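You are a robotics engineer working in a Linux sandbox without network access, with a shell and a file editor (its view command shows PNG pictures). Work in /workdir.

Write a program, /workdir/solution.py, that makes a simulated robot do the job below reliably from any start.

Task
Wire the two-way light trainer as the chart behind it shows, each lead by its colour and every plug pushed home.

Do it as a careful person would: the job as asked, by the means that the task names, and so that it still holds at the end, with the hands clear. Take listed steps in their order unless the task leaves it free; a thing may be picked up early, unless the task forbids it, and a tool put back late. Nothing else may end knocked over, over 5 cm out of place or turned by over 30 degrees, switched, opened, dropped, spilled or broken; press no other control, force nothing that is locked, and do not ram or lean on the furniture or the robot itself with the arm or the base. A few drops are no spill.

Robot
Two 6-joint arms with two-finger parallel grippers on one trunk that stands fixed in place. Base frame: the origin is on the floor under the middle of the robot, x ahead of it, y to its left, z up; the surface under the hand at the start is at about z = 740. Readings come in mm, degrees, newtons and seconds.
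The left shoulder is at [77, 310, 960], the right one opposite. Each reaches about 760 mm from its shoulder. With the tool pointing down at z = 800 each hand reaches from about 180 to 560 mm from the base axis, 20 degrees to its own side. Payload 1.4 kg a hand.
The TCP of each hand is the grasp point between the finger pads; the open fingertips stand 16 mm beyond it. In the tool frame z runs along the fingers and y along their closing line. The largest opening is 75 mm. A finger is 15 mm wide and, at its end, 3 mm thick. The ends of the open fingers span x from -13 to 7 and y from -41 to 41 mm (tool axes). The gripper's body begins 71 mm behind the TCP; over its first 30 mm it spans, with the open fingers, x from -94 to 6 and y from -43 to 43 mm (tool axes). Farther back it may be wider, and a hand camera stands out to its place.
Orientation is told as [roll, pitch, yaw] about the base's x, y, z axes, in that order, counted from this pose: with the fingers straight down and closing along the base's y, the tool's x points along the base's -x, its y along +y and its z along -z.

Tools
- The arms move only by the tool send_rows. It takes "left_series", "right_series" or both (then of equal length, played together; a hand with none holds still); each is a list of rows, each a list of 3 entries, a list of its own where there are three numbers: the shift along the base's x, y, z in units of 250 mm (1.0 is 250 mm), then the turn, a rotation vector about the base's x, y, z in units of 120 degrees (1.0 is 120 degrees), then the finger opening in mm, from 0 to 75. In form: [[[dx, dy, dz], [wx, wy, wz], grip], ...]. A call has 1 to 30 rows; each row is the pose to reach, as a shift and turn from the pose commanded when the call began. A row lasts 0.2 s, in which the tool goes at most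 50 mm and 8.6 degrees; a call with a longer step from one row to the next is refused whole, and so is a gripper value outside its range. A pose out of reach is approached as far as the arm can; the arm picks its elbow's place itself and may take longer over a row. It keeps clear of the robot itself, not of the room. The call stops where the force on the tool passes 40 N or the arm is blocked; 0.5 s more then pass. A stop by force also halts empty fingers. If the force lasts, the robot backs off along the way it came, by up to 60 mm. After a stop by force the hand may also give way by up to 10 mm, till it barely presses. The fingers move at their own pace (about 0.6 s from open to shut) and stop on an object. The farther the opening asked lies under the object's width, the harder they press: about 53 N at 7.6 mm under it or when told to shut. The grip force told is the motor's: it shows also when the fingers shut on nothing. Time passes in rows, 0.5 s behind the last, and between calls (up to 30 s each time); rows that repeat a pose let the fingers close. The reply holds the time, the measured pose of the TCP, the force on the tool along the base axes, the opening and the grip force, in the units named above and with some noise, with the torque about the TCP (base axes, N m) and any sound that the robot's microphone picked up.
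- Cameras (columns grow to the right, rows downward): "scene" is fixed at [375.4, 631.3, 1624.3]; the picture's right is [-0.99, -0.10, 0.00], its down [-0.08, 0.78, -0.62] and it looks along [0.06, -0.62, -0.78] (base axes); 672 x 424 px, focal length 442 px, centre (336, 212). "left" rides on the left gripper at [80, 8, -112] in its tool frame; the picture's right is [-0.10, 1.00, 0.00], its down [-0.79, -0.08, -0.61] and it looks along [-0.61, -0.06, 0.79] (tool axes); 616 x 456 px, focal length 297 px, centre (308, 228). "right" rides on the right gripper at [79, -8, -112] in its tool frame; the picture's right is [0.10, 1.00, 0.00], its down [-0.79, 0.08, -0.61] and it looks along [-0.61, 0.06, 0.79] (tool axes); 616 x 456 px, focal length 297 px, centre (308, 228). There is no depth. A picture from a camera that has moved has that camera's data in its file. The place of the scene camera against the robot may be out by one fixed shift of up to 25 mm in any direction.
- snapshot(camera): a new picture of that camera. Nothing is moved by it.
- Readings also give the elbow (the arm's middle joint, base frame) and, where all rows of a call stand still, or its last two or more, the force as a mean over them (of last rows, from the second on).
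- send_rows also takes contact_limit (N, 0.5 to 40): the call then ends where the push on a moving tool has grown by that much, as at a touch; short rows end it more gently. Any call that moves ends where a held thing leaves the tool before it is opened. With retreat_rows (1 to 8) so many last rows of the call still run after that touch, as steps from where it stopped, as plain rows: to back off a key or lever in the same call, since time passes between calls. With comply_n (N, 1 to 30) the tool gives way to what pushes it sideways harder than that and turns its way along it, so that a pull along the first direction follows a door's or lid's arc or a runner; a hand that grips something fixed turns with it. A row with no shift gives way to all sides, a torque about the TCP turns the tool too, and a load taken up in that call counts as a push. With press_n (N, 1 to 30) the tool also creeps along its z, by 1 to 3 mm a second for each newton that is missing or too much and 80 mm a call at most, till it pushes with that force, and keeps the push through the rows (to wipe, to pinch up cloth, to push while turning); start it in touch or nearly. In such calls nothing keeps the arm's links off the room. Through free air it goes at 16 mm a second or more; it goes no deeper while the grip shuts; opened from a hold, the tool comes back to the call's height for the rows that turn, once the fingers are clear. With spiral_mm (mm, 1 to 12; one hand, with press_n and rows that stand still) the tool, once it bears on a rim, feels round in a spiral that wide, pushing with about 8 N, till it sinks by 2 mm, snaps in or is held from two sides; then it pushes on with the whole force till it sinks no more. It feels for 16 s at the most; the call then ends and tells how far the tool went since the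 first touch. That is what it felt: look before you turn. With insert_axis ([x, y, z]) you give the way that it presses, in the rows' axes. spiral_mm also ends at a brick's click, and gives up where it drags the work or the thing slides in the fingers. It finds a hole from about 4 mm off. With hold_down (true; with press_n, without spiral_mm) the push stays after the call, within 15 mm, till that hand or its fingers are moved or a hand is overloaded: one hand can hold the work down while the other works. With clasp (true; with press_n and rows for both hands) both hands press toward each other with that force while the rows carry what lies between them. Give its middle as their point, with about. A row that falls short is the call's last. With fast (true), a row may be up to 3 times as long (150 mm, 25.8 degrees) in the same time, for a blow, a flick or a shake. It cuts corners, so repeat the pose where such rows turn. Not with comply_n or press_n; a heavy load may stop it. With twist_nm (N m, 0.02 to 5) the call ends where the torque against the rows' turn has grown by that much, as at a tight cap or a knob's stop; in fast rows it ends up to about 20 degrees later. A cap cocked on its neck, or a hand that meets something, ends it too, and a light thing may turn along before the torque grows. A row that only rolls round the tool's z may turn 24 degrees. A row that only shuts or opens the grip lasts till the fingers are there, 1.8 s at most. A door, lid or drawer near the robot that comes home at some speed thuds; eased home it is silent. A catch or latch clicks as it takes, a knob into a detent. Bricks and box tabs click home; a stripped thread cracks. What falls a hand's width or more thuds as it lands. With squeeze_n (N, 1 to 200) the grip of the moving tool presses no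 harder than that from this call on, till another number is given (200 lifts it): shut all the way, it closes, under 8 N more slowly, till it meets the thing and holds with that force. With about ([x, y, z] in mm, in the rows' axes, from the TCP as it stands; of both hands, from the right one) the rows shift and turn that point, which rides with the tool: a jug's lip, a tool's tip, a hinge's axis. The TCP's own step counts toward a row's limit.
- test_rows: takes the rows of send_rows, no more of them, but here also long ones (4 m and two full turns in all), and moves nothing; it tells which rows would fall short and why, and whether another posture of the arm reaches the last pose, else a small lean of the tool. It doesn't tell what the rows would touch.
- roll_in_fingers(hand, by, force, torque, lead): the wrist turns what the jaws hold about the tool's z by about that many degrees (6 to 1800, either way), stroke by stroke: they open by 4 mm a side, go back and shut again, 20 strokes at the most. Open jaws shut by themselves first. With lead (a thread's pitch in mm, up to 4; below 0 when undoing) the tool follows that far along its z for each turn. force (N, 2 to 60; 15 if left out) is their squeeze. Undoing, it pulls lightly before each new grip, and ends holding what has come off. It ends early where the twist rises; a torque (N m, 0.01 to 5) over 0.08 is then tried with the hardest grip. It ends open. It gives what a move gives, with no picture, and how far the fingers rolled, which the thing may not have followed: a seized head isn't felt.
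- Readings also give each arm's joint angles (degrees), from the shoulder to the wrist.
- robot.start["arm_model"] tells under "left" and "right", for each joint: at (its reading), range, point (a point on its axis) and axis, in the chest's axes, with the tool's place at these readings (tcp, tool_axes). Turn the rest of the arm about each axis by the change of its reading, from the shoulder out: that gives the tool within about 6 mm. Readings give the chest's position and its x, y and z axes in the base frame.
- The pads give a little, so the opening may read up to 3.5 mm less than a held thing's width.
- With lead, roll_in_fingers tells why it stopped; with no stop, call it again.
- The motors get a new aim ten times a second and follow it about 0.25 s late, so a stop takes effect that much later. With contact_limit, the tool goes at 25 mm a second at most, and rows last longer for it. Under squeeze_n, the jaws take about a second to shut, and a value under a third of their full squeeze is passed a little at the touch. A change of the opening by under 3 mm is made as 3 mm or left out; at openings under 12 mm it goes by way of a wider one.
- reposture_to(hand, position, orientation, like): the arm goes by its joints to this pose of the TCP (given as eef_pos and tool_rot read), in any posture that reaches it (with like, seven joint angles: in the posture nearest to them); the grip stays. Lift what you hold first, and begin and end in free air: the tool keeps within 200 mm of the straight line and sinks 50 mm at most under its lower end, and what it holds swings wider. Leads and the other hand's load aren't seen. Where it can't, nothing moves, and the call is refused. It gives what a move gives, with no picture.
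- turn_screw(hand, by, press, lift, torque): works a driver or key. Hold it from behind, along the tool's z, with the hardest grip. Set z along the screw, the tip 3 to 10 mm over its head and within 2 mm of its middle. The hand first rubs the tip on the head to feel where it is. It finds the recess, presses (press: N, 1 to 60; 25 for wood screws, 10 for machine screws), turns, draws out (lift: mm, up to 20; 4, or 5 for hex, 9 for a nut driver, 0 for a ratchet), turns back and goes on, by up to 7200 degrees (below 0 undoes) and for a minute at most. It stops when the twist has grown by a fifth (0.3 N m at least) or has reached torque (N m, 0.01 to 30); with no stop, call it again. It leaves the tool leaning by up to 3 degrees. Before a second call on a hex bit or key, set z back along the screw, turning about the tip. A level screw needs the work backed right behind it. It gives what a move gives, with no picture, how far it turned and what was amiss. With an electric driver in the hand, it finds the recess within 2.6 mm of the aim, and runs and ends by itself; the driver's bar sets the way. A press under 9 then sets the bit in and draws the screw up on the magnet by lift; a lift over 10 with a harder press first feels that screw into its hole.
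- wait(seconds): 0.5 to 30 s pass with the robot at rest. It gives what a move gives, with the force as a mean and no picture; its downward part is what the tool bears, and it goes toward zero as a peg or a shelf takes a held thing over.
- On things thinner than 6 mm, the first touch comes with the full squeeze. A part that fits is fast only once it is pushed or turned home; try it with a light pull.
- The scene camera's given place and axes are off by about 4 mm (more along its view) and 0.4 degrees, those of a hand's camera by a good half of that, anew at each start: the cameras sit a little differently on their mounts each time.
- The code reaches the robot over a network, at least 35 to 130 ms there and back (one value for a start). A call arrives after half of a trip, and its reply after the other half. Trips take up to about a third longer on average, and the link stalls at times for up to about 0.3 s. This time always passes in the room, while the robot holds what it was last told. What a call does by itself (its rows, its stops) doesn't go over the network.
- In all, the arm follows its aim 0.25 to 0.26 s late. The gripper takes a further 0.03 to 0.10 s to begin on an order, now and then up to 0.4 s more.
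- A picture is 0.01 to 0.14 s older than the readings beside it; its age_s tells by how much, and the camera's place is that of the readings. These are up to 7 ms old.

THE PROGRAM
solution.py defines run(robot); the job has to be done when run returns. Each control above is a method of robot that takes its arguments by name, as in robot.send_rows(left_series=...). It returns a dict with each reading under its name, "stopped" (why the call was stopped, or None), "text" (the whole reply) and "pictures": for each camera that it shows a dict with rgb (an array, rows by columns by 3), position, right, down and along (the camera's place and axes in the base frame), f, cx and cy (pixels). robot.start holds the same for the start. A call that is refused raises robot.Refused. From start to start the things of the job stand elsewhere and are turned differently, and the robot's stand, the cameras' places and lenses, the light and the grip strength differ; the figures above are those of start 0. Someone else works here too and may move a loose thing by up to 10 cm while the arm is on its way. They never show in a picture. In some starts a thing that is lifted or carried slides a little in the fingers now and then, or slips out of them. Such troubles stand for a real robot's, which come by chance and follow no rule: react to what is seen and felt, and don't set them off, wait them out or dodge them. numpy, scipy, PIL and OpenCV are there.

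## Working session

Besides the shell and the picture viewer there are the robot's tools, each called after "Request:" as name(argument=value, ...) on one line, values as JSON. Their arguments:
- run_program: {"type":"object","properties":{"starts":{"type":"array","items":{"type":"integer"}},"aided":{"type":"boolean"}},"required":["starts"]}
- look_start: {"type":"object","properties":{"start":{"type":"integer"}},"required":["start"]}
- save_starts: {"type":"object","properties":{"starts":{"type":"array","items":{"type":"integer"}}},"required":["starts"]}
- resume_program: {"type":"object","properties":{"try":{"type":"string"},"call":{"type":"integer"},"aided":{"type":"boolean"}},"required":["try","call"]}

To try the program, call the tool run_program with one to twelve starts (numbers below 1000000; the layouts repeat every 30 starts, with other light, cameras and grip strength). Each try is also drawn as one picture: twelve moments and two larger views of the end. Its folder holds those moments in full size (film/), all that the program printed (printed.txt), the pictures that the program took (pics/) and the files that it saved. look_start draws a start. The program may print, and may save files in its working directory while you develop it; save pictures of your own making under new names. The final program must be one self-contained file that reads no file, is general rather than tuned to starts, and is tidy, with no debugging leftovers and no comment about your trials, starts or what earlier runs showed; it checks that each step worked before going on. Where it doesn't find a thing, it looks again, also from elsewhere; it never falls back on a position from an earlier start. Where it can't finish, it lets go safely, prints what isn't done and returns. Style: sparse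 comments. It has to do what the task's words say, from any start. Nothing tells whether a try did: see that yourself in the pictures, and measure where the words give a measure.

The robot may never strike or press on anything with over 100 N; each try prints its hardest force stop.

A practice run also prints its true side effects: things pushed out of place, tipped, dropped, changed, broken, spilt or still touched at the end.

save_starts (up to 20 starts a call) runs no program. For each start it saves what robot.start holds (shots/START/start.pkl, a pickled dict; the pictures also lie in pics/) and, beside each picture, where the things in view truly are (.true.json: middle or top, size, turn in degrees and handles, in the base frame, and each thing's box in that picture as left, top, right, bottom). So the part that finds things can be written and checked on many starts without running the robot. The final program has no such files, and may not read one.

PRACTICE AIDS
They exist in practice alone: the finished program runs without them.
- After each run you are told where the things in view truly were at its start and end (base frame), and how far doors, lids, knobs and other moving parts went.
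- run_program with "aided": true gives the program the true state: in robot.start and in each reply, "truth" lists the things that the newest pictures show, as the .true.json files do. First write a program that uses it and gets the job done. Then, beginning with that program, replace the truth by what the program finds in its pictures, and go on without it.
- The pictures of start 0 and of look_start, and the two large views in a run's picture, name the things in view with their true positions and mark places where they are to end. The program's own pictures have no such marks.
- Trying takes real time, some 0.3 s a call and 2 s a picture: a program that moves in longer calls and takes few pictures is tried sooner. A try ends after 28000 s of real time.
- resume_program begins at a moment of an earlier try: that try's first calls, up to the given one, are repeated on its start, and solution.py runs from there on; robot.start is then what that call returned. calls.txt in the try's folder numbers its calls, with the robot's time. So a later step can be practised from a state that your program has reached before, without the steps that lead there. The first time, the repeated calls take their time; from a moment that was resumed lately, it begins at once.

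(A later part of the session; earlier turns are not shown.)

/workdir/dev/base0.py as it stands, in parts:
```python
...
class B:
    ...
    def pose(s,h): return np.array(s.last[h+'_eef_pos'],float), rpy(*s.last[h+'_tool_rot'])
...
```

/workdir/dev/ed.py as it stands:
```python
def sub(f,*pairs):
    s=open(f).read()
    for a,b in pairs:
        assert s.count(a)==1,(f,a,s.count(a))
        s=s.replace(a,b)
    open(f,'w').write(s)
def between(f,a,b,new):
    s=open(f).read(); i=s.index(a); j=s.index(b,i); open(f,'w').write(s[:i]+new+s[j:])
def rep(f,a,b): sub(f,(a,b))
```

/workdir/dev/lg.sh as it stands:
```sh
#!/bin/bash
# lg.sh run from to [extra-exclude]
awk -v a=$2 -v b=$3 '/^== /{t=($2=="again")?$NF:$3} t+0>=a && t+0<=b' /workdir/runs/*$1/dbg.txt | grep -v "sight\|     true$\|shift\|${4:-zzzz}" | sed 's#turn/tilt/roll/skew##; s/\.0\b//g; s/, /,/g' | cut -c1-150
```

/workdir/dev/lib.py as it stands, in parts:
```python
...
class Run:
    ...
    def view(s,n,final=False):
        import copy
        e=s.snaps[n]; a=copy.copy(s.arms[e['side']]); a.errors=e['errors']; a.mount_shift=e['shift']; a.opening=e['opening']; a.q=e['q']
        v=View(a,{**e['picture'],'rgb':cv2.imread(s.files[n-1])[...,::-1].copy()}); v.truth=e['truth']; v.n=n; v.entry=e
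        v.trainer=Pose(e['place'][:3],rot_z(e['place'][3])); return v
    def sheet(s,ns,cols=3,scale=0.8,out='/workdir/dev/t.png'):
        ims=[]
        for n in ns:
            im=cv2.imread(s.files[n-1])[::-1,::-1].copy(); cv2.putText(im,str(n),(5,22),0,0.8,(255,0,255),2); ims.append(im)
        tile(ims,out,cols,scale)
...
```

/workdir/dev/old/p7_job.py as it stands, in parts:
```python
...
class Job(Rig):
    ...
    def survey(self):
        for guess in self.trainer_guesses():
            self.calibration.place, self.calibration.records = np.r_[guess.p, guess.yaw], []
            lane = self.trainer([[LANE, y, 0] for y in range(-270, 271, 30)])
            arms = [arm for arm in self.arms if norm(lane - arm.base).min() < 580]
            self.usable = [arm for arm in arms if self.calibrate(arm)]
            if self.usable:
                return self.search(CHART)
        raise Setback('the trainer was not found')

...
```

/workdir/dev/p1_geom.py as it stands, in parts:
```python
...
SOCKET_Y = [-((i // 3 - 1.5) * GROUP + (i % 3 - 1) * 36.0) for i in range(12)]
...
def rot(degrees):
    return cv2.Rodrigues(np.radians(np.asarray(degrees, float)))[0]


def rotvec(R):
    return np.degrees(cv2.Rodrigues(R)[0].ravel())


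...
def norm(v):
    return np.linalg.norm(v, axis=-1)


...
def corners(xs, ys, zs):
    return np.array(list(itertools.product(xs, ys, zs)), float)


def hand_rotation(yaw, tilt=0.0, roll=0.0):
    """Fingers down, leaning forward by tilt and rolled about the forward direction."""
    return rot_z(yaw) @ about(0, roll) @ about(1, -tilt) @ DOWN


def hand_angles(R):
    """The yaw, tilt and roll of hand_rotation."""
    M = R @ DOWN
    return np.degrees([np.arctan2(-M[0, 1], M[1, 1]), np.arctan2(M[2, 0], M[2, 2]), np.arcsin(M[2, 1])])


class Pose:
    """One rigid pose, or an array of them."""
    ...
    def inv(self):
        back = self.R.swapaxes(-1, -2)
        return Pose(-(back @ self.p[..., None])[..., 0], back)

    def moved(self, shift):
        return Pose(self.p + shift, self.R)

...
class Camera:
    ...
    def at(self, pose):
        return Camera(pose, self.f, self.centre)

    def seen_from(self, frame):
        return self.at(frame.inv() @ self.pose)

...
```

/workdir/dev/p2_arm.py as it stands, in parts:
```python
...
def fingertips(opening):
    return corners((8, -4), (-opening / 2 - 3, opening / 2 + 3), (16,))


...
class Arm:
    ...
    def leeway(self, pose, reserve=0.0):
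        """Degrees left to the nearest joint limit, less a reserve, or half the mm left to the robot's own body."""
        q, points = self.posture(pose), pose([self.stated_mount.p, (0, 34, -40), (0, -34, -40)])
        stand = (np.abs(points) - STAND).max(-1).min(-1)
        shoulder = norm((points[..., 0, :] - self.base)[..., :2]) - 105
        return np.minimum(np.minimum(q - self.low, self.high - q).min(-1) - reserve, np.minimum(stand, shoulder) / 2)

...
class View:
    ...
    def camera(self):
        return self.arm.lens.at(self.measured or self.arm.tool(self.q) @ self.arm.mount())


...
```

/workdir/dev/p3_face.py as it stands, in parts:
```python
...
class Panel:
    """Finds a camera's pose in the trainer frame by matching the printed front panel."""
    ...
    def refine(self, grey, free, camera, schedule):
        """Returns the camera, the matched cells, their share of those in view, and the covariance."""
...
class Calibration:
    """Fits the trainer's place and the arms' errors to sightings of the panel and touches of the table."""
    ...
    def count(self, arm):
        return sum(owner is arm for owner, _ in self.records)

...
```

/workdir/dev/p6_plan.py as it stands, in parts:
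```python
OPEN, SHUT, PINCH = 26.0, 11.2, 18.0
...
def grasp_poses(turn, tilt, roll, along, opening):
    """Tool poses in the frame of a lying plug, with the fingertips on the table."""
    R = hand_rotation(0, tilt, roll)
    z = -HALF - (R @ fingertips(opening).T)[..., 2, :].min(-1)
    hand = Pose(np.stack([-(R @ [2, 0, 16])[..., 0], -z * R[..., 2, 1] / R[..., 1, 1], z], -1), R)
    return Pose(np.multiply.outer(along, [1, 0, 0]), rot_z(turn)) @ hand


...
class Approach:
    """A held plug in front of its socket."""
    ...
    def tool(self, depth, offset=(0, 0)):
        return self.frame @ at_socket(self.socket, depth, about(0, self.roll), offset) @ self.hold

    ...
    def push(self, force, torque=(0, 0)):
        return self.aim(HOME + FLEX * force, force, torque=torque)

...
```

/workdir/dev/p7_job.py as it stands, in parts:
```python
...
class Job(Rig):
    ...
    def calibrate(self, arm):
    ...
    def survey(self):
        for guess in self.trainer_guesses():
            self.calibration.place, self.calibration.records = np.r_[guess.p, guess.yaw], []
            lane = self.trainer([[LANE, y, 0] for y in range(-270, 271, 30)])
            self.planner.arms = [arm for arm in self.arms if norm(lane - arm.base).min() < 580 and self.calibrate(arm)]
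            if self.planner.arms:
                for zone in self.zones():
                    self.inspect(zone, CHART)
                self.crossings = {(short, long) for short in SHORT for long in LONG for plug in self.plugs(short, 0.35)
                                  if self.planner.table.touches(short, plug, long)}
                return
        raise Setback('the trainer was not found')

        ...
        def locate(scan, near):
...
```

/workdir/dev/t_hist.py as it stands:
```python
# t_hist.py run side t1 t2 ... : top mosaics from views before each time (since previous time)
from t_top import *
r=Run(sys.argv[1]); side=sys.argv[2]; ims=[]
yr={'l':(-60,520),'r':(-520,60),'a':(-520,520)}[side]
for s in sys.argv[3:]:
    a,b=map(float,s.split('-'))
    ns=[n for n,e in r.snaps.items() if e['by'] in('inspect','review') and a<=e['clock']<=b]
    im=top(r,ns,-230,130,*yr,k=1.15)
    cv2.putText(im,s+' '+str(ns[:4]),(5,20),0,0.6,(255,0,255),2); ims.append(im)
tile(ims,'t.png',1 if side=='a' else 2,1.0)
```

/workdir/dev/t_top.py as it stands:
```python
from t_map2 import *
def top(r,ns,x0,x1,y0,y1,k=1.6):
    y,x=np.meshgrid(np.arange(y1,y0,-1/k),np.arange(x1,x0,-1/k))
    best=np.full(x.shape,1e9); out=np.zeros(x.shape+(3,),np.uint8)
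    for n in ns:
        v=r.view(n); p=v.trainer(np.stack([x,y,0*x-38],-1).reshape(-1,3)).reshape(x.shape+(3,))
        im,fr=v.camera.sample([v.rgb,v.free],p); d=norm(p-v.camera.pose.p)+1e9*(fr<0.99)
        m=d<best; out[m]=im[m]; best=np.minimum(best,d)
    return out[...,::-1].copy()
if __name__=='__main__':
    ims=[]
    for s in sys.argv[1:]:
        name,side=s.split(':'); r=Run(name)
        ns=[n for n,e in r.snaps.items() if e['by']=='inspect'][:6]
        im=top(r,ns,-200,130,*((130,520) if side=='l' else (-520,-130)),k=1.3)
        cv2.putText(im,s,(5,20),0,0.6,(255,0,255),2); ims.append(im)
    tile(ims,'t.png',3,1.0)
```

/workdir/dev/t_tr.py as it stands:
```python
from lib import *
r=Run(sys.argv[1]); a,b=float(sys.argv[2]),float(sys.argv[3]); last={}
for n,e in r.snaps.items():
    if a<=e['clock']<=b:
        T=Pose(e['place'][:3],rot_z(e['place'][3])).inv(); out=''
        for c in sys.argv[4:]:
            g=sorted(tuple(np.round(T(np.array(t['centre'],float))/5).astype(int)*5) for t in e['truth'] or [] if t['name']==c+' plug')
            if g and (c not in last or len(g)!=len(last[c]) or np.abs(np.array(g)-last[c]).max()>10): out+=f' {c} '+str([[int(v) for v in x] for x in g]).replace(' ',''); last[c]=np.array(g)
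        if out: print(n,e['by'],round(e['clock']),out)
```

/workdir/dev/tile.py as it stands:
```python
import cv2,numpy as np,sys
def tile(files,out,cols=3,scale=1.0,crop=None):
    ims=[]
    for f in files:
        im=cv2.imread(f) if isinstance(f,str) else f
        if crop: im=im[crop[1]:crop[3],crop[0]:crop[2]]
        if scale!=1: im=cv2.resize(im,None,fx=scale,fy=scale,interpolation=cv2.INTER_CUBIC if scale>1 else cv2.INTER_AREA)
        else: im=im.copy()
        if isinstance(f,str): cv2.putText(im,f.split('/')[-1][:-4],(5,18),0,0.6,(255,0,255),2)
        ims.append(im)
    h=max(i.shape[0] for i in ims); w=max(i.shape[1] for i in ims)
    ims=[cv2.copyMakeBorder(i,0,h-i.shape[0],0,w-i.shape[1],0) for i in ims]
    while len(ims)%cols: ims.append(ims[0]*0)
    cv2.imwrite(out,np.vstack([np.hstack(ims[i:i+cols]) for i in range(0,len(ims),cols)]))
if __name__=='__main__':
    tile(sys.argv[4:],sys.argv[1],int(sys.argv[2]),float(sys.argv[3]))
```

View /workdir/dev/t.png

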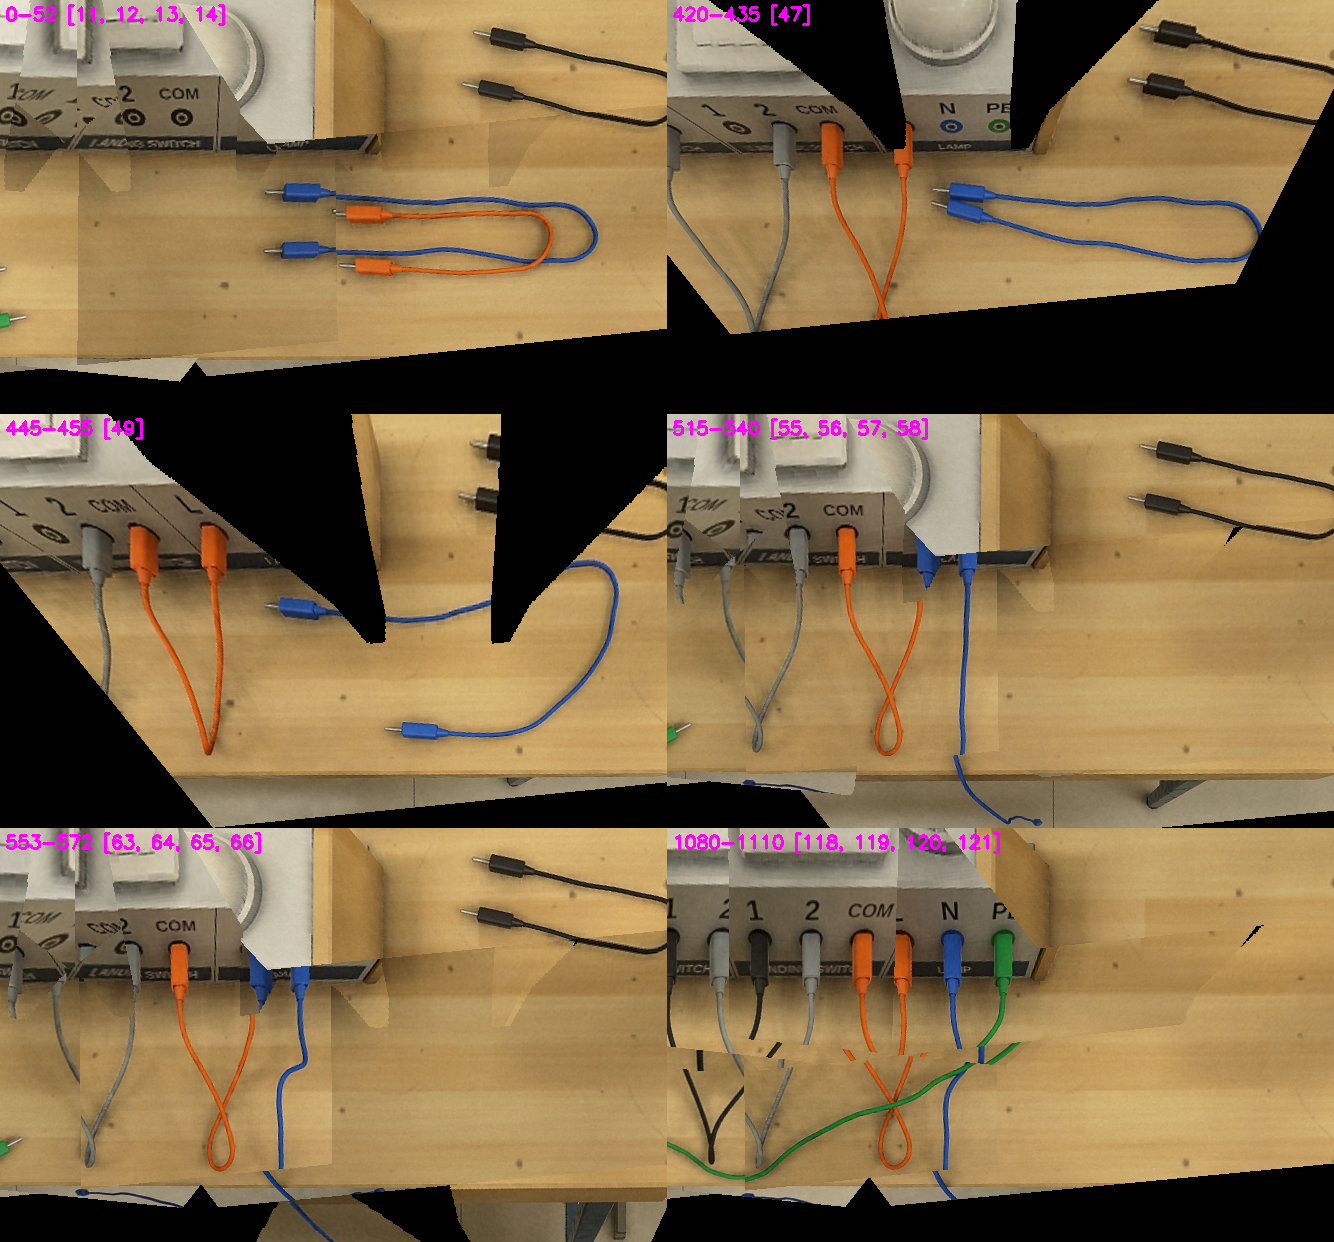

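```bash
cd /workdir/dev && python3 t_tr.py 032_start36 90 700 green | cut -c1-110 | awk 'NR<40'; ./lg.sh 032_start36 90 215 "sight\|crept\|push\|hold\|met\|tried\|eased\|seen\|snap" | cut -c1-200;  ./lg.sh 032_start36 850 870 "sight\|crept\|push\|hold\|met\|tried\|eased\|seen\|snap" | cut -c1-200; python3 t_hist.py 032_start36 a 0-45 490-530 545-660 
```

```text
20 inspect 97  green [[-90,140,-35],[-45,130,-35]]
22 lift 110  green [[-90,140,-35],[-45,130,0]]
24 grasp 136  green [[-130,-25,-35]]
27 lift 160  green [[-130,-25,0],[-90,135,-35]]
28 insert 170  green [[-40,-225,0]]
29 press_again 195  green [[-200,-265,-475],[-10,-220,0]]
31 inspect 217  green [[-5,-220,0]]
32 grasp 221  green [[-200,-220,-470],[-5,-220,0]]
34 insert 241  green [[-195,-195,-455],[-5,-220,0]]
35 inspect 272  green [[-200,-160,-455],[-5,-220,0]]
38 inspect 280  green [[-5,-220,0]]
39 inspect 282  green [[-200,-160,-455],[-5,-220,0]]
53 inspect 414  green [[-5,-220,0]]
54 grasp 418  green [[-200,-160,-455],[-5,-220,0]]
63 inspect 502  green [[-5,-220,0]]
64 inspect 504  green [[-200,-160,-455],[-5,-220,0]]
69 inspect 534  green [[-195,-205,-460],[-5,-220,0]]
70 inspect 535  green [[-5,-220,0]]
72 inspect 541  green [[-195,-205,-460],[-5,-220,0]]
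78 inspect 561  green [[-5,-220,0]]
79 inspect 564  green [[-195,-205,-460],[-5,-220,0]]
84 inspect 594  green [[-195,-255,-460],[-5,-220,0]]
86 inspect 601  green [[-5,-220,0]]
87 inspect 603  green [[-195,-255,-460],[-5,-220,0]]
93 inspect 624  green [[-5,-220,0]]
94 inspect 626  green [[-195,-255,-460],[-5,-220,0]]
100 inspect 647  green [[-5,-220,0]]
101 inspect 649  green [[-195,-250,-460],[-5,-220,0]]
== green 94.7 [10]
  scan 20 green 0.72/0.00@[-90,143,-101] 0.71/0.00@[-45,132,-100] true [-44,136,-100] [-89,146,-101]
 plan green 0 right 32.8 7.8 0 [-45.4,132.5] -99.9  180 34 -8 0 False
  scan 21 green 0.67/0.00@[-44,134,-99] true [-44,136,-100] [-89,146,-101]
  touch [0.9,-0.5,-0.5] gap -0.5 F [-2.5,-2.6,6.3]
  grip 10.9
  lifted 22 10.9 stray [0,0]
  rest 12.2 [-128,-18,-60]
== green 127.3 [10]
  scan 23 green 0.68/0.00@[-132,-20,-93] 0.60/0.04@[-95,142,-76]
 plan green 0 right 15.4 12.4 0 [-95.2,141.6] -75.6  0 34 0 30 True
  !! lag [0,-1.4,4,-2.3,-0.5,0.5] q [57,63.8,41.5,82.7,122.5,105.2] F [1.2,2.6,0.4]
  scan 24 green 0.57/0.00@[-92,138,-73] true [-130,-18,-94]
  touch [-0.6,2,7.1] gap 6.9 F [-0.4,-0.7,5.7]
== green 144 [10]
  scan 25 green 0.70/0.00@[-131,-20,-97] 0.61/0.04@[-93,142,-74]
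 plan green 11 right 16.2 16.2 0 [-130.5,-20.1] -97  0 25 0 30 True
  scan 26 green 0.66/0.00@[-131,-21,-96] true [-129,-17,-98]
    relieved [0.2,0,9] 0.1
  touch [-0.8,-1.2,-0] gap -0.3 F [0.2,0,9]
  grip 11.1
  lifted 27 11.1 stray [0,0]
== again 11 right -41.8 46 0 10.4 30 193.6
== blue 214.5 [10,11]
  scan 31 blue 0.67/0.00@[-77,-68,80] true [-74,-66,80]
 plan blue 1 right 2.4 2.4 0 [-77,-68.4] 79.7  0 34 0 -10 True
  scan 32 blue 0.64/0.00@[-75,-71,78] true [-74,-66,80]
    relieved [0.1,0,6.2] -0.1
  touch [0.6,-0.7,-1.4] gap -1.3 F [0.1,0,6.2]
  grip 11.1
  lifted 33 10.9 stray [0,0]
== brown 853.4 [1,4,5,6,7,10,11]
  !! lag [0.5,-0.9,3.4,-2.4,-0.5,0.6] q [47.8,67.4,25.9,78.1,66.1,110.2] F [-2,-2.3,-0.9]
  scan 124 brown 0.73/0.00@[86,360,-94] true [133,353,-94] [87,356,-94]
  scan 125 brown true [133,353,-94] [87,356,-94]
  scan 126 brown true [133,353,-94] [87,356,-94]
  scan 127 brown true [133,353,-94] [87,356,-94]
  scan 128 brown true [133,353,-94] [87,356,-94]
  scan 129 brown true [133,353,-94] [87,356,-94]
  scan 130 brown true [133,353,-94] [87,356,-94]
 tug 500
  SETBACK no plug within reach was found
```

View /workdir/dev/t.png

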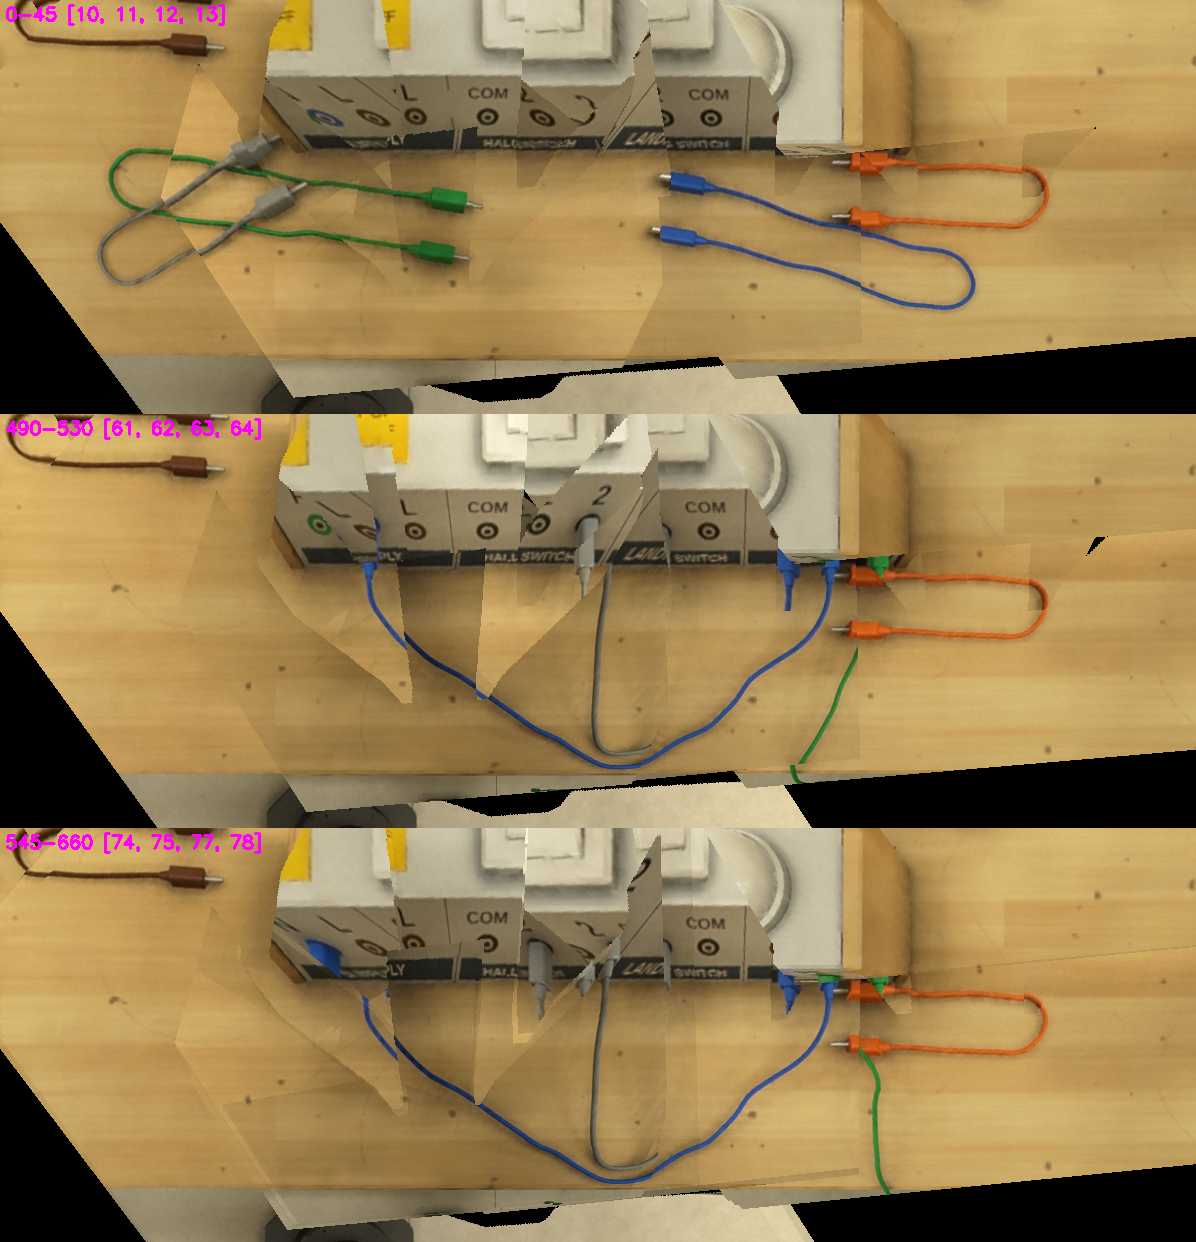

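```bash
cd /workdir/dev && head -24 ../runs/032_start36/dbg.txt | cut -c1-200; sed -n 50,125p p3_face.py; python3 -c "
from lib import *; Run('032_start36').sheet([1,2,3,4],2,0.9)"
```

```text
  shift None
  sight 2 left 33 20 [9.6, 22.4, -8.3] [4.0, 1.8, -1.0]
  shift None
  sight 3 left 15 8 [35.2, -82.0, -19.1] [2.4, 1.8, -1.7]
  shift None
  sight 4 left 61 32 [11.0, -72.7, 6.6] [1.2, -0.5, -4.3]
calibrated left [507.5, -99.7, 780.0, -1.3] [0.0, 0.0, 0.0, 0.0, 0.0, 0.0, 0.0, 0.0, 0.0, 0.0, 0.0]
  shift None
  sight 5 right 183 94 [40.1, -26.9, 2.0] [-0.8, -1.0, -0.9]
  shift None
  sight 6 right 167 93 [1.1, 0.1, -1.8] [-0.4, 0.2, -0.0]
  shift None
  sight 7 right 188 92 [-1.6, 1.3, 0.1] [-0.1, -0.2, 0.0]
  shift [-0.9, 1.1, -1.4]
  sight 8 right 124 92 [0.3, -2.5, -1.9] [-0.3, -0.2, -0.1]
  shift [-0.9, 1.1, -1.4]
  sight 9 right 164 92 [-0.1, -1.5, -0.2] [-0.0, 0.1, 0.0]
calibrated right [470.6, -71.9, 780.0, 0.3] [0.0, -0.2, 0.5, -0.5, 1.1, -0.9, 0.2, 0.2, 0.0, -0.1, 0.0]
  scan 10 green 0.70/0.00@[-91,142,-100] 0.67/0.00@[-46,131,-99] true [-45,135,-100] [-90,145,-101]
  scan 10 blue 0.66/0.00@[-77,-70,81] 0.64/0.00@[-31,-78,80] true [-76,-67,80] [-30,-75,80]
  scan 10 brown true [134,351,-94] [88,354,-94]
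  scan 10 black true [151,-337,107] [195,-324,107]
  scan 10 grey true [-2,301,-59] [-45,282,-59]
  scan 10 orange
def band_pass(image, mask):
    d = masked_blur(image, mask, 2.5) - masked_blur(image, mask, 9)
    return d / np.sqrt(blur(d * d * mask, 12) + 25) * mask


class PanelLevel:
    """The drawn front panel at k pixels per mm, blurred by sigma mm."""

    def __init__(self, k, sigma, least):
        self.k, self.sigma, self.least, self.points = k, sigma, least, panel_grid(PANEL_Y, PANEL_Z, k)
        small = cv2.resize(draw_panel(), None, fx=k / 8, fy=k / 8, interpolation=cv2.INTER_AREA)
        self.image = blur(small, np.hypot(sigma, 0.45) * k)
        self.gradient = -k * np.stack(np.gradient(self.image)[::-1], -1)
        y, z = self.points[..., 1], self.points[..., 2]
        self.valid = ((np.abs(y) < 252) & (z > -37.5) & (z < 40)).astype(np.float32)

    def cells(self, a):
        n, (h, w) = CELL * self.k, a.shape[:2]
        return a.reshape(h // n, n, w // n, n, -1).transpose(0, 2, 1, 3, 4).reshape(h * w // n ** 2, n * n, -1)


class Panel:
    """Finds a camera's pose in the trainer frame by matching the printed front panel."""

    def __init__(self):
        self.levels = [PanelLevel(1, 2.5, 0.3), PanelLevel(1, 1.2, 0.5), PanelLevel(2, 0.5, 0.6)]
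        self.bands = band_pass(self.levels[1].image, self.levels[1].valid)

    def slide(self, grey, free, camera, reach):
        image, mask = camera.sample([grey, free], panel_grid(PANEL_Y + reach[0], PANEL_Z + reach[1]))
        match = cv2.matchTemplate(band_pass(image, (mask > 0.99).astype(np.float32)), self.bands, cv2.TM_CCORR)
        _, best, _, (col, row) = cv2.minMaxLoc(match)
        return best, camera.at(camera.pose.moved([0, col - reach[0], row - reach[1]]))

    def refine(self, grey, free, camera, schedule):
        """Returns the camera, the matched cells, their share of those in view, and the covariance."""
        prior, total = np.diag([20.0 ** -2] * 3 + [np.radians(3) ** -2] * 3), np.zeros(6)
        for level in (self.levels[i] for i in schedule):
            image, mask = camera.sample([grey, free], level.points)
            mask = (mask > 0.99).astype(np.float32)
            w = level.cells((blur(mask, level.sigma * level.k) > 0.9) * level.valid)
            count = w.sum(1, keepdims=True) + 1e-6
            seen, drawn, gradient = [
                (a - (a * w).sum(1, keepdims=True) / count) * w for a in
                map(level.cells, (masked_blur(image, mask, level.sigma * level.k), level.image, level.gradient))]
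            dd, ss = (drawn ** 2).sum((1, 2)) + 1e-6, (seen ** 2).sum((1, 2)) + 1e-6
            match, gain = (seen * drawn).sum((1, 2)) / np.sqrt(dd * ss), np.sqrt(ss / dd)
            usable = (count.ravel() > 0.4 * w.shape[1]) & (dd > 100 * count.ravel())
            if usable.sum() < 10:
                return camera, 0, 0.0, None
            relative = gain / np.median(gain[usable])
            weight = 6 * (usable & (match > level.least) & (relative > 0.35) & (relative < 2.5)) / (dd * (1.06 - match))
            gradient = gradient - drawn * (gradient * drawn).sum(1, keepdims=True) / dd[:, None, None]
            H = gradient.transpose(0, 2, 1) @ gradient * weight[:, None, None]
            b = (gradient * (drawn - seen / gain[:, None, None])).sum(1) * weight[:, None]
            ray = level.cells(level.points).mean(1) - camera.pose.p
            motion = np.concatenate([np.tile(np.eye(3), (len(ray), 1, 1)),
                                     np.cross(np.eye(3), ray[:, None]).transpose(0, 2, 1)], 2)
            J = motion[:, 1:] - ray[:, 1:, None] / ray[:, :1, None] * motion[:, :1]
            information = (J.transpose(0, 2, 1) @ H @ J).sum(0) + prior
            step = np.linalg.solve(information, np.einsum('cia,ci->a', J, b) - prior @ total)
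            total += step
            camera = camera.at(Pose(camera.pose.p - step[:3], rot(-np.degrees(step[3:])) @ camera.pose.R))
        matched = int((match[usable] > 0.75).sum())
        return camera, matched, matched / usable.sum(), np.linalg.inv(information)

    def locate(self, view, guesses, reach, hidden=()):
        grey = view.rgb[..., :2].min(-1).astype(np.float32)
        free = view.free * (1 - guesses[0].silhouette(hidden, grey.shape, 2))
        starts = sorted((self.slide(grey, free, g, reach) for g in guesses), key=lambda s: -s[0])[:5]
        rough = [self.refine(grey, free, camera, (0, 0, 0, 1, 1)) for _, camera in starts]
        return self.refine(grey, free, max(rough, key=lambda r: r[1])[0], (1, 2, 2, 2))


class Calibration:
    """Fits the trainer's place and the arms' errors to sightings of the panel and touches of the table."""
```

View /workdir/dev/t.png

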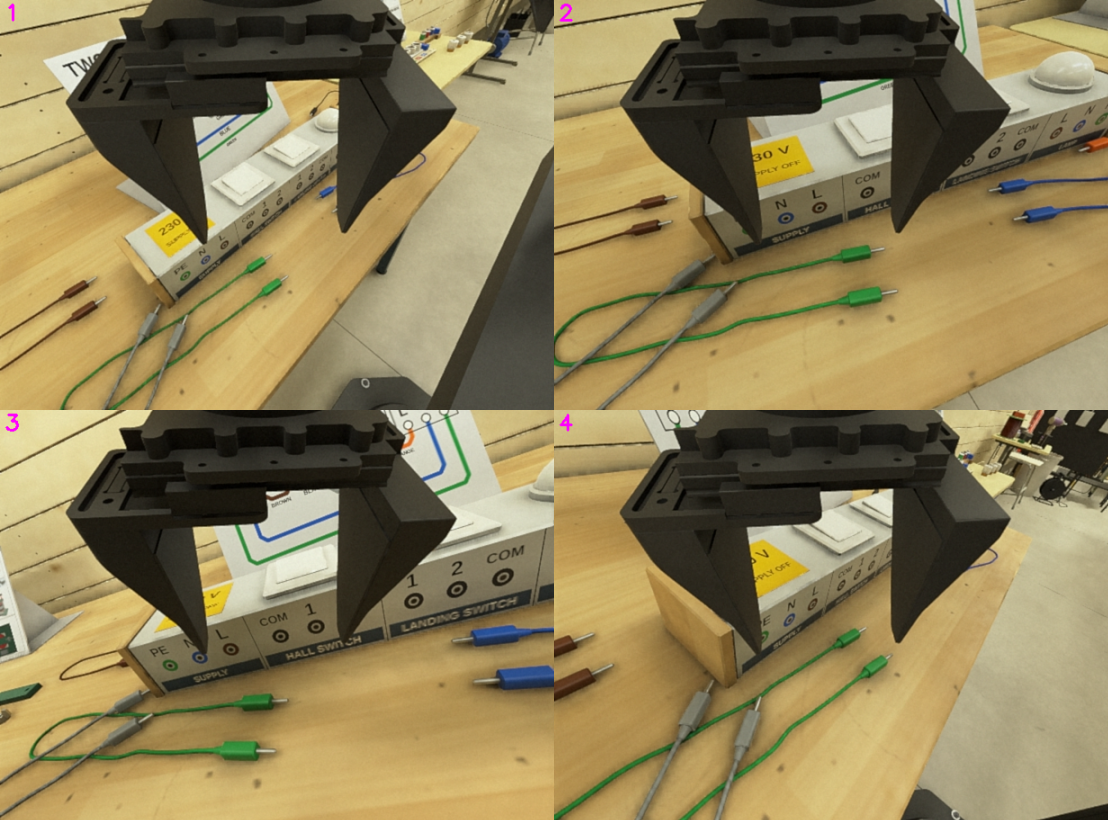

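```bash
cd /workdir/dev && cat > t_hi.py <<'EOF'
from lib import *
import time
r=Run('032_start36'); P=Panel()
for n in (2,3,4):
    v=r.view(n); guess=v.camera.seen_from(v.trainer); t=time.time()
    gs=[guess.at(Pose(guess.pose.p + [dx, 0, 0], rot([0, pitch, yaw]) @ guess.pose.R)) for dx in (-50,-25, 0, 25,50) for pitch in (-2, 2) for yaw in (-5, 0, 5)]
    c,m,s,_=P.locate(v,gs,(90,40)); print(n,m,round(s,2),c.pose(Calibration.AHEAD)-guess.pose(Calibration.AHEAD),rotvec(c.pose.R @ guess.pose.R.T),round(time.time()-t,1))
r=Run('032_start89'); v=r.view(60); arm=r.view(55).arm; T=v.trainer; print(arm.side,arm.base)
for h in (1178,1280,1388,1458):
    print(h,end=': ')
    for rad in (200,280,360,440,520,600):
        ts=np.arange(30,160,4); p=arm.base*[1,1,0]+[rad,0,h]
        ok=ts[arm.leeway(Pose(np.tile(p,(len(ts),1)),hand_rotation(0,ts)))>3]
        print(rad,(int(ok.min()),int(ok.max())) if len(ok) else None,end='  ')
    print()
for tilt in (46,30):
    hold=grasp_poses(0,np.array([tilt]),0,np.array([-2.]),SHUT).moved([0,0,-1.5])[0]
    way=Approach(arm,T,hold,10,0)
    for f in (8,15,22,28):
        q=way.push(-f); t=T.inv()@arm.tool(q); print(tilt,f,t(way.pin)-[0,SOCKET_Y[10],0],t(fingertips(SHUT))[:,2].min().round(),hand_angles(t.R))
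EOF
python3 t_hi.py; sed -n '/^def hand_rotation/,/^def corners/p' p1_geom.py
```

```text
2 40 0.26 [ 34.3  -1.7 -21.5] [ 3.6  4.  -2.3] 0.6
3 23 0.17 [ 33.1   3.4 -23. ] [ 3.4 -1.9 -0.6] 0.6
4 77 0.62 [ 38.3 -17.2  -9.5] [ 3.4  5.7 -2.9] 0.6
right [  59.9 -299.9  919.1]
1178: 200 None  280 (38, 50)  360 (38, 126)  440 (46, 122)  520 (58, 126)  600 (70, 130)  
1280: 200 None  280 (58, 70)  360 (58, 138)  440 (66, 138)  520 (78, 138)  600 (90, 146)  
1388: 200 None  280 (82, 90)  360 (86, 154)  440 (90, 150)  520 (98, 154)  600 (114, 158)  
1458: 200 None  280 (98, 106)  360 (102, 158)  440 (106, 158)  520 (118, 158)  600 None  
46 8 [-29.4  -6.3 -31.9] -34.0 [ 2.1 37.4 -2.4]
46 15 [-70.3 -14.4 -54.9] -52.0 [ 4.  29.9 -4.3]
46 22 [-112.9  -24.8  -73. ] -66.0 [ 6.  22.2 -5.9]
46 28 [-150.3  -35.2  -84.4] -73.0 [ 7.8 15.6 -7.1]
30 8 [-40.4  -6.9 -26.9] -28.0 [ 1.9 19.5 -1.9]
30 15 [-90.3 -15.3 -42.9] -38.0 [ 3.4 10.3 -3.3]
30 22 [-141.   -25.5  -51.5] -40.0 [ 4.9  1.  -4.6]
30 28 [-184.2  -35.3  -53.1] -38.0 [ 6.1 -6.9 -5.6]
def hand_rotation(yaw, tilt=0.0, roll=0.0):
    """Fingers down, leaning forward by tilt and rolled about the forward direction."""
    return rot_z(yaw) @ about(0, roll) @ about(1, -tilt) @ DOWN


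def hand_angles(R):
    """The yaw, tilt and roll of hand_rotation."""
    M = R @ DOWN
    return np.degrees([np.arctan2(-M[0, 1], M[1, 1]), np.arctan2(M[2, 0], M[2, 2]), np.arcsin(M[2, 1])])


class Pose:
    """One rigid pose, or an array of them."""

    def __init__(self, p, R=np.eye(3)):
        self.p, self.R = np.array(p, float), R

    def __matmul__(self, other):
        return Pose((self.R @ other.p[..., None])[..., 0] + self.p, self.R @ other.R)

    def __call__(self, points):
        return np.asarray(points) @ self.R.swapaxes(-1, -2) + (self.p if self.p.ndim == 1 else self.p[..., None, :])

    def __getitem__(self, index):
        return Pose(self.p[index], self.R[index])

    def inv(self):
        back = self.R.swapaxes(-1, -2)
        return Pose(-(back @ self.p[..., None])[..., 0], back)

    def moved(self, shift):
        return Pose(self.p + shift, self.R)

    @property
    def yaw(self):
        return heading(self.R[..., 0])


class Camera:
    """A pinhole camera; its pose is given in the frame of the points it projects."""

    def __init__(self, pose, f, centre):
        self.pose, self.f, self.centre = pose, f, np.array(centre, float)

    def at(self, pose):
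        return Camera(pose, self.f, self.centre)

    def seen_from(self, frame):
        return self.at(frame.inv() @ self.pose)

    def project(self, points):
        q = (points - self.pose.p) @ self.pose.R
        return q[..., :2] / np.maximum(q[..., 2:], 5.0) * self.f + self.centre

    def ray(self, pixels):
        d = (np.asarray(pixels, float) - self.centre) / self.f
        return np.concatenate([d, np.ones_like(d[..., :1])], -1) @ self.pose.R.T

    def on_level(self, pixels, z):
        d = self.ray(pixels)
        return self.pose.p + d * (z - self.pose.p[2]) / np.minimum(d[..., 2:], -1e-3)

    def sample(self, images, points):
        uv = self.project(points).astype(np.float32)
        return [cv2.remap(im, uv[..., 0], uv[..., 1], cv2.INTER_LINEAR) for im in images]

    def silhouette(self, solids, shape, grow=0):
        mask = np.zeros(shape[:2], np.uint8)
        for solid in solids:
            if ((solid - self.pose.p) @ self.pose.R[:, 2]).max() > 5:
                hull = cv2.convexHull(self.project(solid).round().astype(np.int32))
                cv2.fillConvexPoly(mask, hull, 1)
        return cv2.dilate(mask, np.ones((2 * grow + 1,) * 2, np.uint8)).astype(np.float32)


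def stated_camera(picture):
    axes = np.array([picture['right'], picture['down'], picture['along']], float).T
    u, _, vt = np.linalg.svd(axes)
    return Camera(Pose(picture['position'], u @ vt), picture['f'],
                  (picture['cx'] - 0.5, picture['cy'] - 0.5))
```

```bash
cd /workdir/dev && cat > t_hi.py <<'EOF'
from lib import *
import time
r=Run('032_start36'); P=Panel(); T=r.view(12).trainer
for n in (1,2,3,4):
  for frame in (T,r.view(n).trainer):
    v=r.view(n); guess=v.camera.seen_from(frame); t=time.time()
    gs=[guess.at(Pose(guess.pose.p + [dx, 0, 0], rot(turn) @ guess.pose.R)) for dx in (-50,-25, 0, 25,50) for turn in corners((-4,0,4),(-4,0,4),(-5,0,5))]
    c,m,s,_=P.locate(v,gs,(90,40)); print(n,m,round(s,2),c.pose(Calibration.AHEAD)-guess.pose(Calibration.AHEAD),c.pose.p-guess.pose.p,rotvec(c.pose.R @ guess.pose.R.T),round(time.time()-t,1))
EOF
python3 t_hi.py; for f in ../runs/032*/dbg.txt; do grep -m1 "sight.*left" $f; grep -m1 "sight.*right" $f; done | cut -c1-80; sed -n '/^class Calibration/,$p' p3_face.py
```

```text
1 90 0.44 [ -2.8  41.8 -15.8] [ 9.5 42.8 -6.6] [ 2.5  2.9 -3.6] 1.6
1 0 0.0 [-80.8  64.5 -13.4] [-68.8  82.6 -20.7] [-5.4  1.7 -4.7] 1.5
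2 70 0.46 [ -2.7  20.2 -13.2] [ 3.6 20.5 -6.5] [ 3.8  1.7 -3.7] 1.7
2 139 0.92 [ 41.7 -11.2  -9.6] [ 53.7 -18.7   4.9] [ 6.2  4.9 -2.6] 1.7
3 141 0.92 [10.6 21.5 -6.5] [15.2 11.7 -1.5] [ 7.9  3.4 -0.8] 1.7
3 141 0.92 [49.8 -3.4 -6.5] [53.6 -8.8 -1.5] [ 7.8  3.5 -2.4] 1.7
4 100 0.82 [-4.8  6.1 -9.1] [ 8.9 -1.7  7. ] [ 4.3  6.  -0.8] 1.7
4 99 0.81 [ 38.7 -19.1  -9.1] [ 55.8 -24.6   6.8] [ 4.2  6.  -2.4] 1.7
  sight 1 right 141 92 [20.0, -44.7, -1.0] [-0.4, 1.7, 1.7]
  sight 2 left 33 20 [9.6, 22.4, -8.3] [4.0, 1.8, -1.0]
  sight 5 right 183 94 [40.1, -26.9, 2.0] [-0.8, -1.0, -0.9]
  sight 1 left 155 92 [8.4, 2.2, -1.6] [0.3, 0.9, 2.4]
  sight 6 right 113 92 [-5.9, -15.7, -5.4] [-1.6, 4.6, -0.8]
  sight 1 left 141 95 [1.6, 0.3, -0.3] [2.3, -0.7, -2.0]
  sight 6 right 132 96 [0.1, 12.7, 0.5] [0.8, -2.9, 2.1]
  sight 1 left 101 95 [-37.4, 24.7, -1.9] [-0.1, 0.5, -3.3]
  sight 6 right 127 94 [-11.1, -5.6, -1.1] [2.1, 2.4, -2.8]
  sight 1 left 171 97 [23.4, 4.8, -6.6] [0.8, 2.3, 0.1]
  sight 6 right 141 93 [-11.6, -9.8, -2.5] [-2.3, 1.6, -0.2]
  sight 1 left 134 93 [4.6, 39.5, -4.4] [0.8, 3.3, -2.0]
  sight 6 right 155 95 [-20.8, 11.7, 9.6] [1.1, -6.0, 1.6]
  sight 1 left 146 90 [23.0, -13.7, -2.2] [-1.6, 1.9, 3.3]
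  sight 6 right 174 94 [-12.1, -1.8, 3.9] [1.6, -2.4, -1.9]
  sight 1 left 93 46 [26.3, 59.4, 4.9] [-0.1, -4.7, -0.4]
  sight 7 right 145 92 [-3.5, 2.4, 1.3] [0.7, -1.0, -0.6]
  sight 1 left 163 94 [9.8, -10.6, 0.7] [-2.1, 0.3, 2.1]
  sight 6 right 124 93 [-2.9, -13.8, -4.4] [0.2, 3.7, -1.7]
  sight 1 right 5 2 [0.9, -73.5, 26.8] [-0.5, -2.3, -6.5]
  sight 1 left 134 91 [16.1, 8.4, -4.3] [0.5, 3.9, -0.8]
  sight 6 right 146 95 [-19.2, -4.6, 2.0] [-1.0, -2.3, -2.2]
class Calibration:
    """Fits the trainer's place and the arms' errors to sightings of the panel and touches of the table."""
    SPREAD = np.array([1.0, 0.7, 0.7, 2.5, 2.5, 2.5, 0.3, 0.3, 0.3, 0.3, 0.3])
    AHEAD = np.array([0.0, 0.0, 180.0])

    def __init__(self, arms):
        self.arms, self.records = arms, []
        self.place = np.array([0.0, 0.0, TABLE + SOCKET_HEIGHT, 0.0])

    @property
    def trainer(self):
        return Pose(self.place[:3], rot_z(self.place[3]))

    def count(self, arm):
        return sum(owner is arm for owner, _ in self.records)

    def add_sighting(self, view, seen, covariance):
        arm, q, G = view.arm, view.q, np.diag([1.0] * 3 + [np.degrees(1)] * 3)
        G[:3, 3:] = np.cross(np.eye(3), seen.R @ self.AHEAD).T
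        spread = 9 * G @ covariance @ G.T + np.diag([0.8 ** 2] * 3 + [0.25 ** 2] * 3)
        whiten = np.linalg.cholesky(np.linalg.inv(spread)).T

        def misfit(place, errors):
            camera = Pose(place[:3], rot_z(place[3])).inv() @ arm.tool(q, errors) @ arm.mount(errors)
            return whiten @ np.r_[seen(self.AHEAD) - camera(self.AHEAD), rotvec(seen.R @ camera.R.T)]

        self.add(arm, misfit)

    def add_touch(self, arm):
        q, tips = arm.q, fingertips(arm.opening)
        self.add(arm, lambda place, errors: arm.tool(q, errors)(tips)[:, 2:].min(0) - TABLE)

    def add(self, arm, misfit):
        self.records.append((arm, misfit))
        x = np.concatenate([self.place] + [arm.errors for arm in self.arms])
        spread = np.r_[1e3, 1e3, 1.5, 1e2, self.SPREAD, self.SPREAD]
        mean = np.r_[self.place[:2], TABLE + SOCKET_HEIGHT, self.place[3], np.zeros(22)]
        rows = []
        for arm, misfit in self.records[:12] + self.records[12:][-28:]:
            index = np.r_[:4, np.arange(11) + 4 + 11 * self.arms.index(arm)]
            r = misfit(x[:4], x[index[4:]])
            J = np.zeros((len(r), len(x)))
            for i, y in zip(index, x[index] + 0.05 * np.eye(15)):
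                J[:, i] = (misfit(y[:4], y[4:]) - r) / 0.05
            rows.append((r, J))
        step = np.zeros(len(x))
        for i in range(5):
            A, b = np.diag(spread ** -2.0), (mean - x) / spread ** 2
            for r, J in rows:
                weight = 1 / (1 + norm(r + J @ step) ** 2 / (4 + 2 * len(r))) if i else 1.0
                A, b = A + weight * J.T @ J, b - weight * J.T @ r
            step = np.linalg.solve(A, b)
        x = x + step
        self.place = x[:4]
        for i, arm in enumerate(self.arms):
            arm.errors = x[4 + 11 * i:15 + 11 * i]
```

```bash
cd /workdir/dev && python3 - <<'EOF'
from ed import rep, between
rep('p3_face.py','''key=lambda s: -s[0])[:5]
        rough = [self.refine(grey, free, camera, (0, 0, 0, 1, 1)) for _, camera in starts]
''','''key=lambda s: -s[0])[:8]
        rough = [self.refine(grey, free, camera, (0, 0, 0, 1, 1) * min(len(starts), 2)) for _, camera in starts]
''')
rep('p7_job.py','''rot([0, pitch, yaw]) @ guess.pose.R))
                              for dx in (-25, 0, 25) for pitch in (-2, 2) for yaw in (-5, 0, 5)], (90, 40)''','''rot(turn) @ guess.pose.R))
                              for dx in range(-50, 51, 25) for turn in corners(*[(-5, 0, 5)] * 3)], (90, 40)''')
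rep('p7_job.py','''            self.planner.arms = [arm for arm in self.arms if norm(lane - arm.base).min() < 580 and self.calibrate(arm)]
            if self.planner.arms:
''','''            arms = [arm for arm in self.arms if norm(lane - arm.base).min() < 580]
            if any([self.calibrate(arm) for arm in arms]):
                self.planner.arms = [arm for arm in arms if self.calibration.count(arm) >= 4 or self.calibrate(arm)]
''')
EOF
cat > t_hi.py <<'EOF'
from lib import *
import time
P=Panel(); rng=np.random.default_rng(1); res=[]
for name in ('36','41','58','77','55','49'):
  r=Run('032_start'+name)
  for n in (1,2,3):
    for k in range(2):
        v=r.view(n); guess=v.camera.seen_from(r.view(1).trainer); t=time.time()
        if k: guess=guess.at(Pose(guess.pose.p+rng.normal(0,8,3),rot(rng.normal(0,2.5,3))@guess.pose.R))
        gs=[guess.at(Pose(guess.pose.p + [dx, 0, 0], rot(turn) @ guess.pose.R)) for dx in (-50,-25, 0, 25,50) for turn in corners(*[(-5,0,5)]*3)]
        c,m,s,_=P.locate(v,gs,(90,40)); print(f'{m}/{s:.2f}',end=' ')
  print(name,round(time.time()-t,1))
EOF
python3 t_hi.py; grep -c "shift None" ../runs/032*/dbg.txt | tr '\n' ' '
```

```text
1/0.01 0/0.00 0/0.00 0/0.00 0/0.00 0/0.00 36 1.1
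155/0.93 155/0.93 150/0.94 150/0.94 118/0.87 118/0.87 41 2.0
189/0.98 189/0.98 133/0.91 133/0.91 92/0.90 92/0.90 58 1.8
4/0.02 16/0.09 6/0.03 19/0.10 6/0.03 4/0.02 77 2.5
146/0.91 146/0.91 174/0.93 174/0.93 170/0.89 170/0.89 55 2.6
101/0.95 101/0.95 163/0.95 163/0.95 144/0.88 144/0.88 49 2.3
../runs/032_start107/dbg.txt:0 ../runs/032_start36/dbg.txt:6 ../runs/032_start41/dbg.txt:0 ../runs/032_start44/dbg.txt:3 ../runs/032_start49/dbg.txt:0 ../runs/032_start52/dbg.txt:3 ../runs/032_start53/dbg.txt:3 ../runs/032_start55/dbg.txt:0 ../runs/032_start58/dbg.txt:0 ../runs/032_start73/dbg.txt:3 ../runs/032_start77/dbg.txt:0 ../runs/032_start89/dbg.txt:0 
```

```bash
cd /workdir/dev && sed -i "s/r.view(1).trainer/v.trainer/; s/for name in .*/for name in ('36','77'):/; s/for n in (1,2,3):/for n in (2,3,4,5,6):/" t_hi.py && python3 t_hi.py; grep "sight\|calibrated" ../runs/032_start77/dbg.txt | head -12 | cut -c1-120; grep -h "shift\|calibrated" ../runs/032_start{44,52,53,73}/dbg.txt | cut -c1-26 | tr '\n' ' '
```

```text
139/0.92 62/0.41 141/0.92 141/0.92 100/0.82 100/0.82 183/0.95 183/0.95 167/0.94 167/0.94 36 2.4
6/0.03 9/0.06 6/0.03 6/0.03 14/0.06 16/0.08 129/0.91 129/0.91 185/0.95 185/0.95 77 2.3
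  sight 1 right 5 2 [0.9, -73.5, 26.8] [-0.5, -2.3, -6.5]
  sight 2 right 7 3 [-36.5, 37.0, 21.2] [0.2, 4.6, -4.5]
  sight 3 right 4 2 [1.6, 40.9, -5.7] [-1.0, -7.0, 4.0]
calibrated right [639.0, -537.2, 780.0, 44.7] [0.0, 0.0, 0.0, 0.0, 0.0, 0.0, 0.0, 0.0, 0.0, 0.0, 0.0]
  sight 5 right 129 91 [22.4, 6.0, -1.2] [-0.2, 1.3, 3.9]
  sight 6 right 185 95 [4.3, -1.7, 0.2] [-0.6, 0.5, -0.1]
  sight 7 right 164 94 [-1.2, 0.6, 0.1] [0.3, -0.0, 0.1]
  sight 8 right 119 95 [0.4, -1.4, -0.3] [-0.1, -0.2, -0.0]
  sight 9 right 129 91 [0.0, 0.0, 0.1] [0.0, 0.0, 0.0]
calibrated right [381.7, -413.7, 780.1, -44.6] [0.0, -0.3, 0.4, 1.1, -1.1, -1.8, 0.1, -0.1, -0.2, -0.3, -0.0]
  sight 19 right 74 84 [-2.0, 1.4, -1.0] [-0.1, 0.0, 0.3]
  sight 26 right 80 90 [0.2, -1.3, -2.3] [0.6, 0.1, 0.0]
  shift [-2.0, -1.2, 1.5]   shift [-2.0, -1.2, 1.5]   shift [-2.0, -1.2, 1.5]   shift [-2.0, -1.2, 1.5]   shift [-2.0, -1.2, 1.5] calibrated left [519.6, -1   shift None   shift None   shift None   shift [1.4, -0.4, 2.8]   shift [1.4, -0.4, 2.8] calibrated right [522.7, -   shift None   shift None   shift None   shift [-1.3, -1.5, 3.1]   shift [-1.3, -1.5, 3.1] calibrated left [505.6, -1   shift [2.6, -1.2, -1.0]   shift [2.6, -1.2, -1.0]   shift [2.6, -1.2, -1.0]   shift [2.6, -1.2, -1.1]   shift [2.6, -1.2, -1.1] calibrated right [507.5, -   shift [2.3, 1.4, -2.5]   shift [2.3, 1.4, -2.5]   shift [2.3, 1.4, -2.5]   shift [2.4, 1.4, -2.4]   shift [2.4, 1.4, -2.4] calibrated left [451.3, -7   shift None   shift None   shift None   shift [2.0, -0.6, -1.4]   shift [2.0, -0.6, -1.4] calibrated right [476.8, -   shift None   shift None   shift None   shift [2.2, 0.3, -0.6]   shift [2.2, 0.3, -0.6] calibrated left [519.3, 22   shift [5.2, 1.9, -3.6]   shift [5.2, 1.8, -3.7]   shift [5.2, 1.8, -3.7]   shift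 [5.2, 1.8, -3.7]   shift [5.2, 1.8, -3.7] calibrated right [516.4, 1 
```

```bash
cd /workdir/dev && sed -n '/^def yellow_labels/,/^def [a-x]/p' p[13]*.py | head -40; ls ../shots | wc -l; ls ../shots/* | head -8; python3 -c "
from lib import *
tile([cv2.imread(f) for s in ('77','36') for f in sorted(glob.glob(f'../runs/032_start{s}/pics/000_*.png'))],'t.png',3,0.6)"
```

```text
40
../shots/0:
pics
start.pkl

../shots/1:
pics
start.pkl
```

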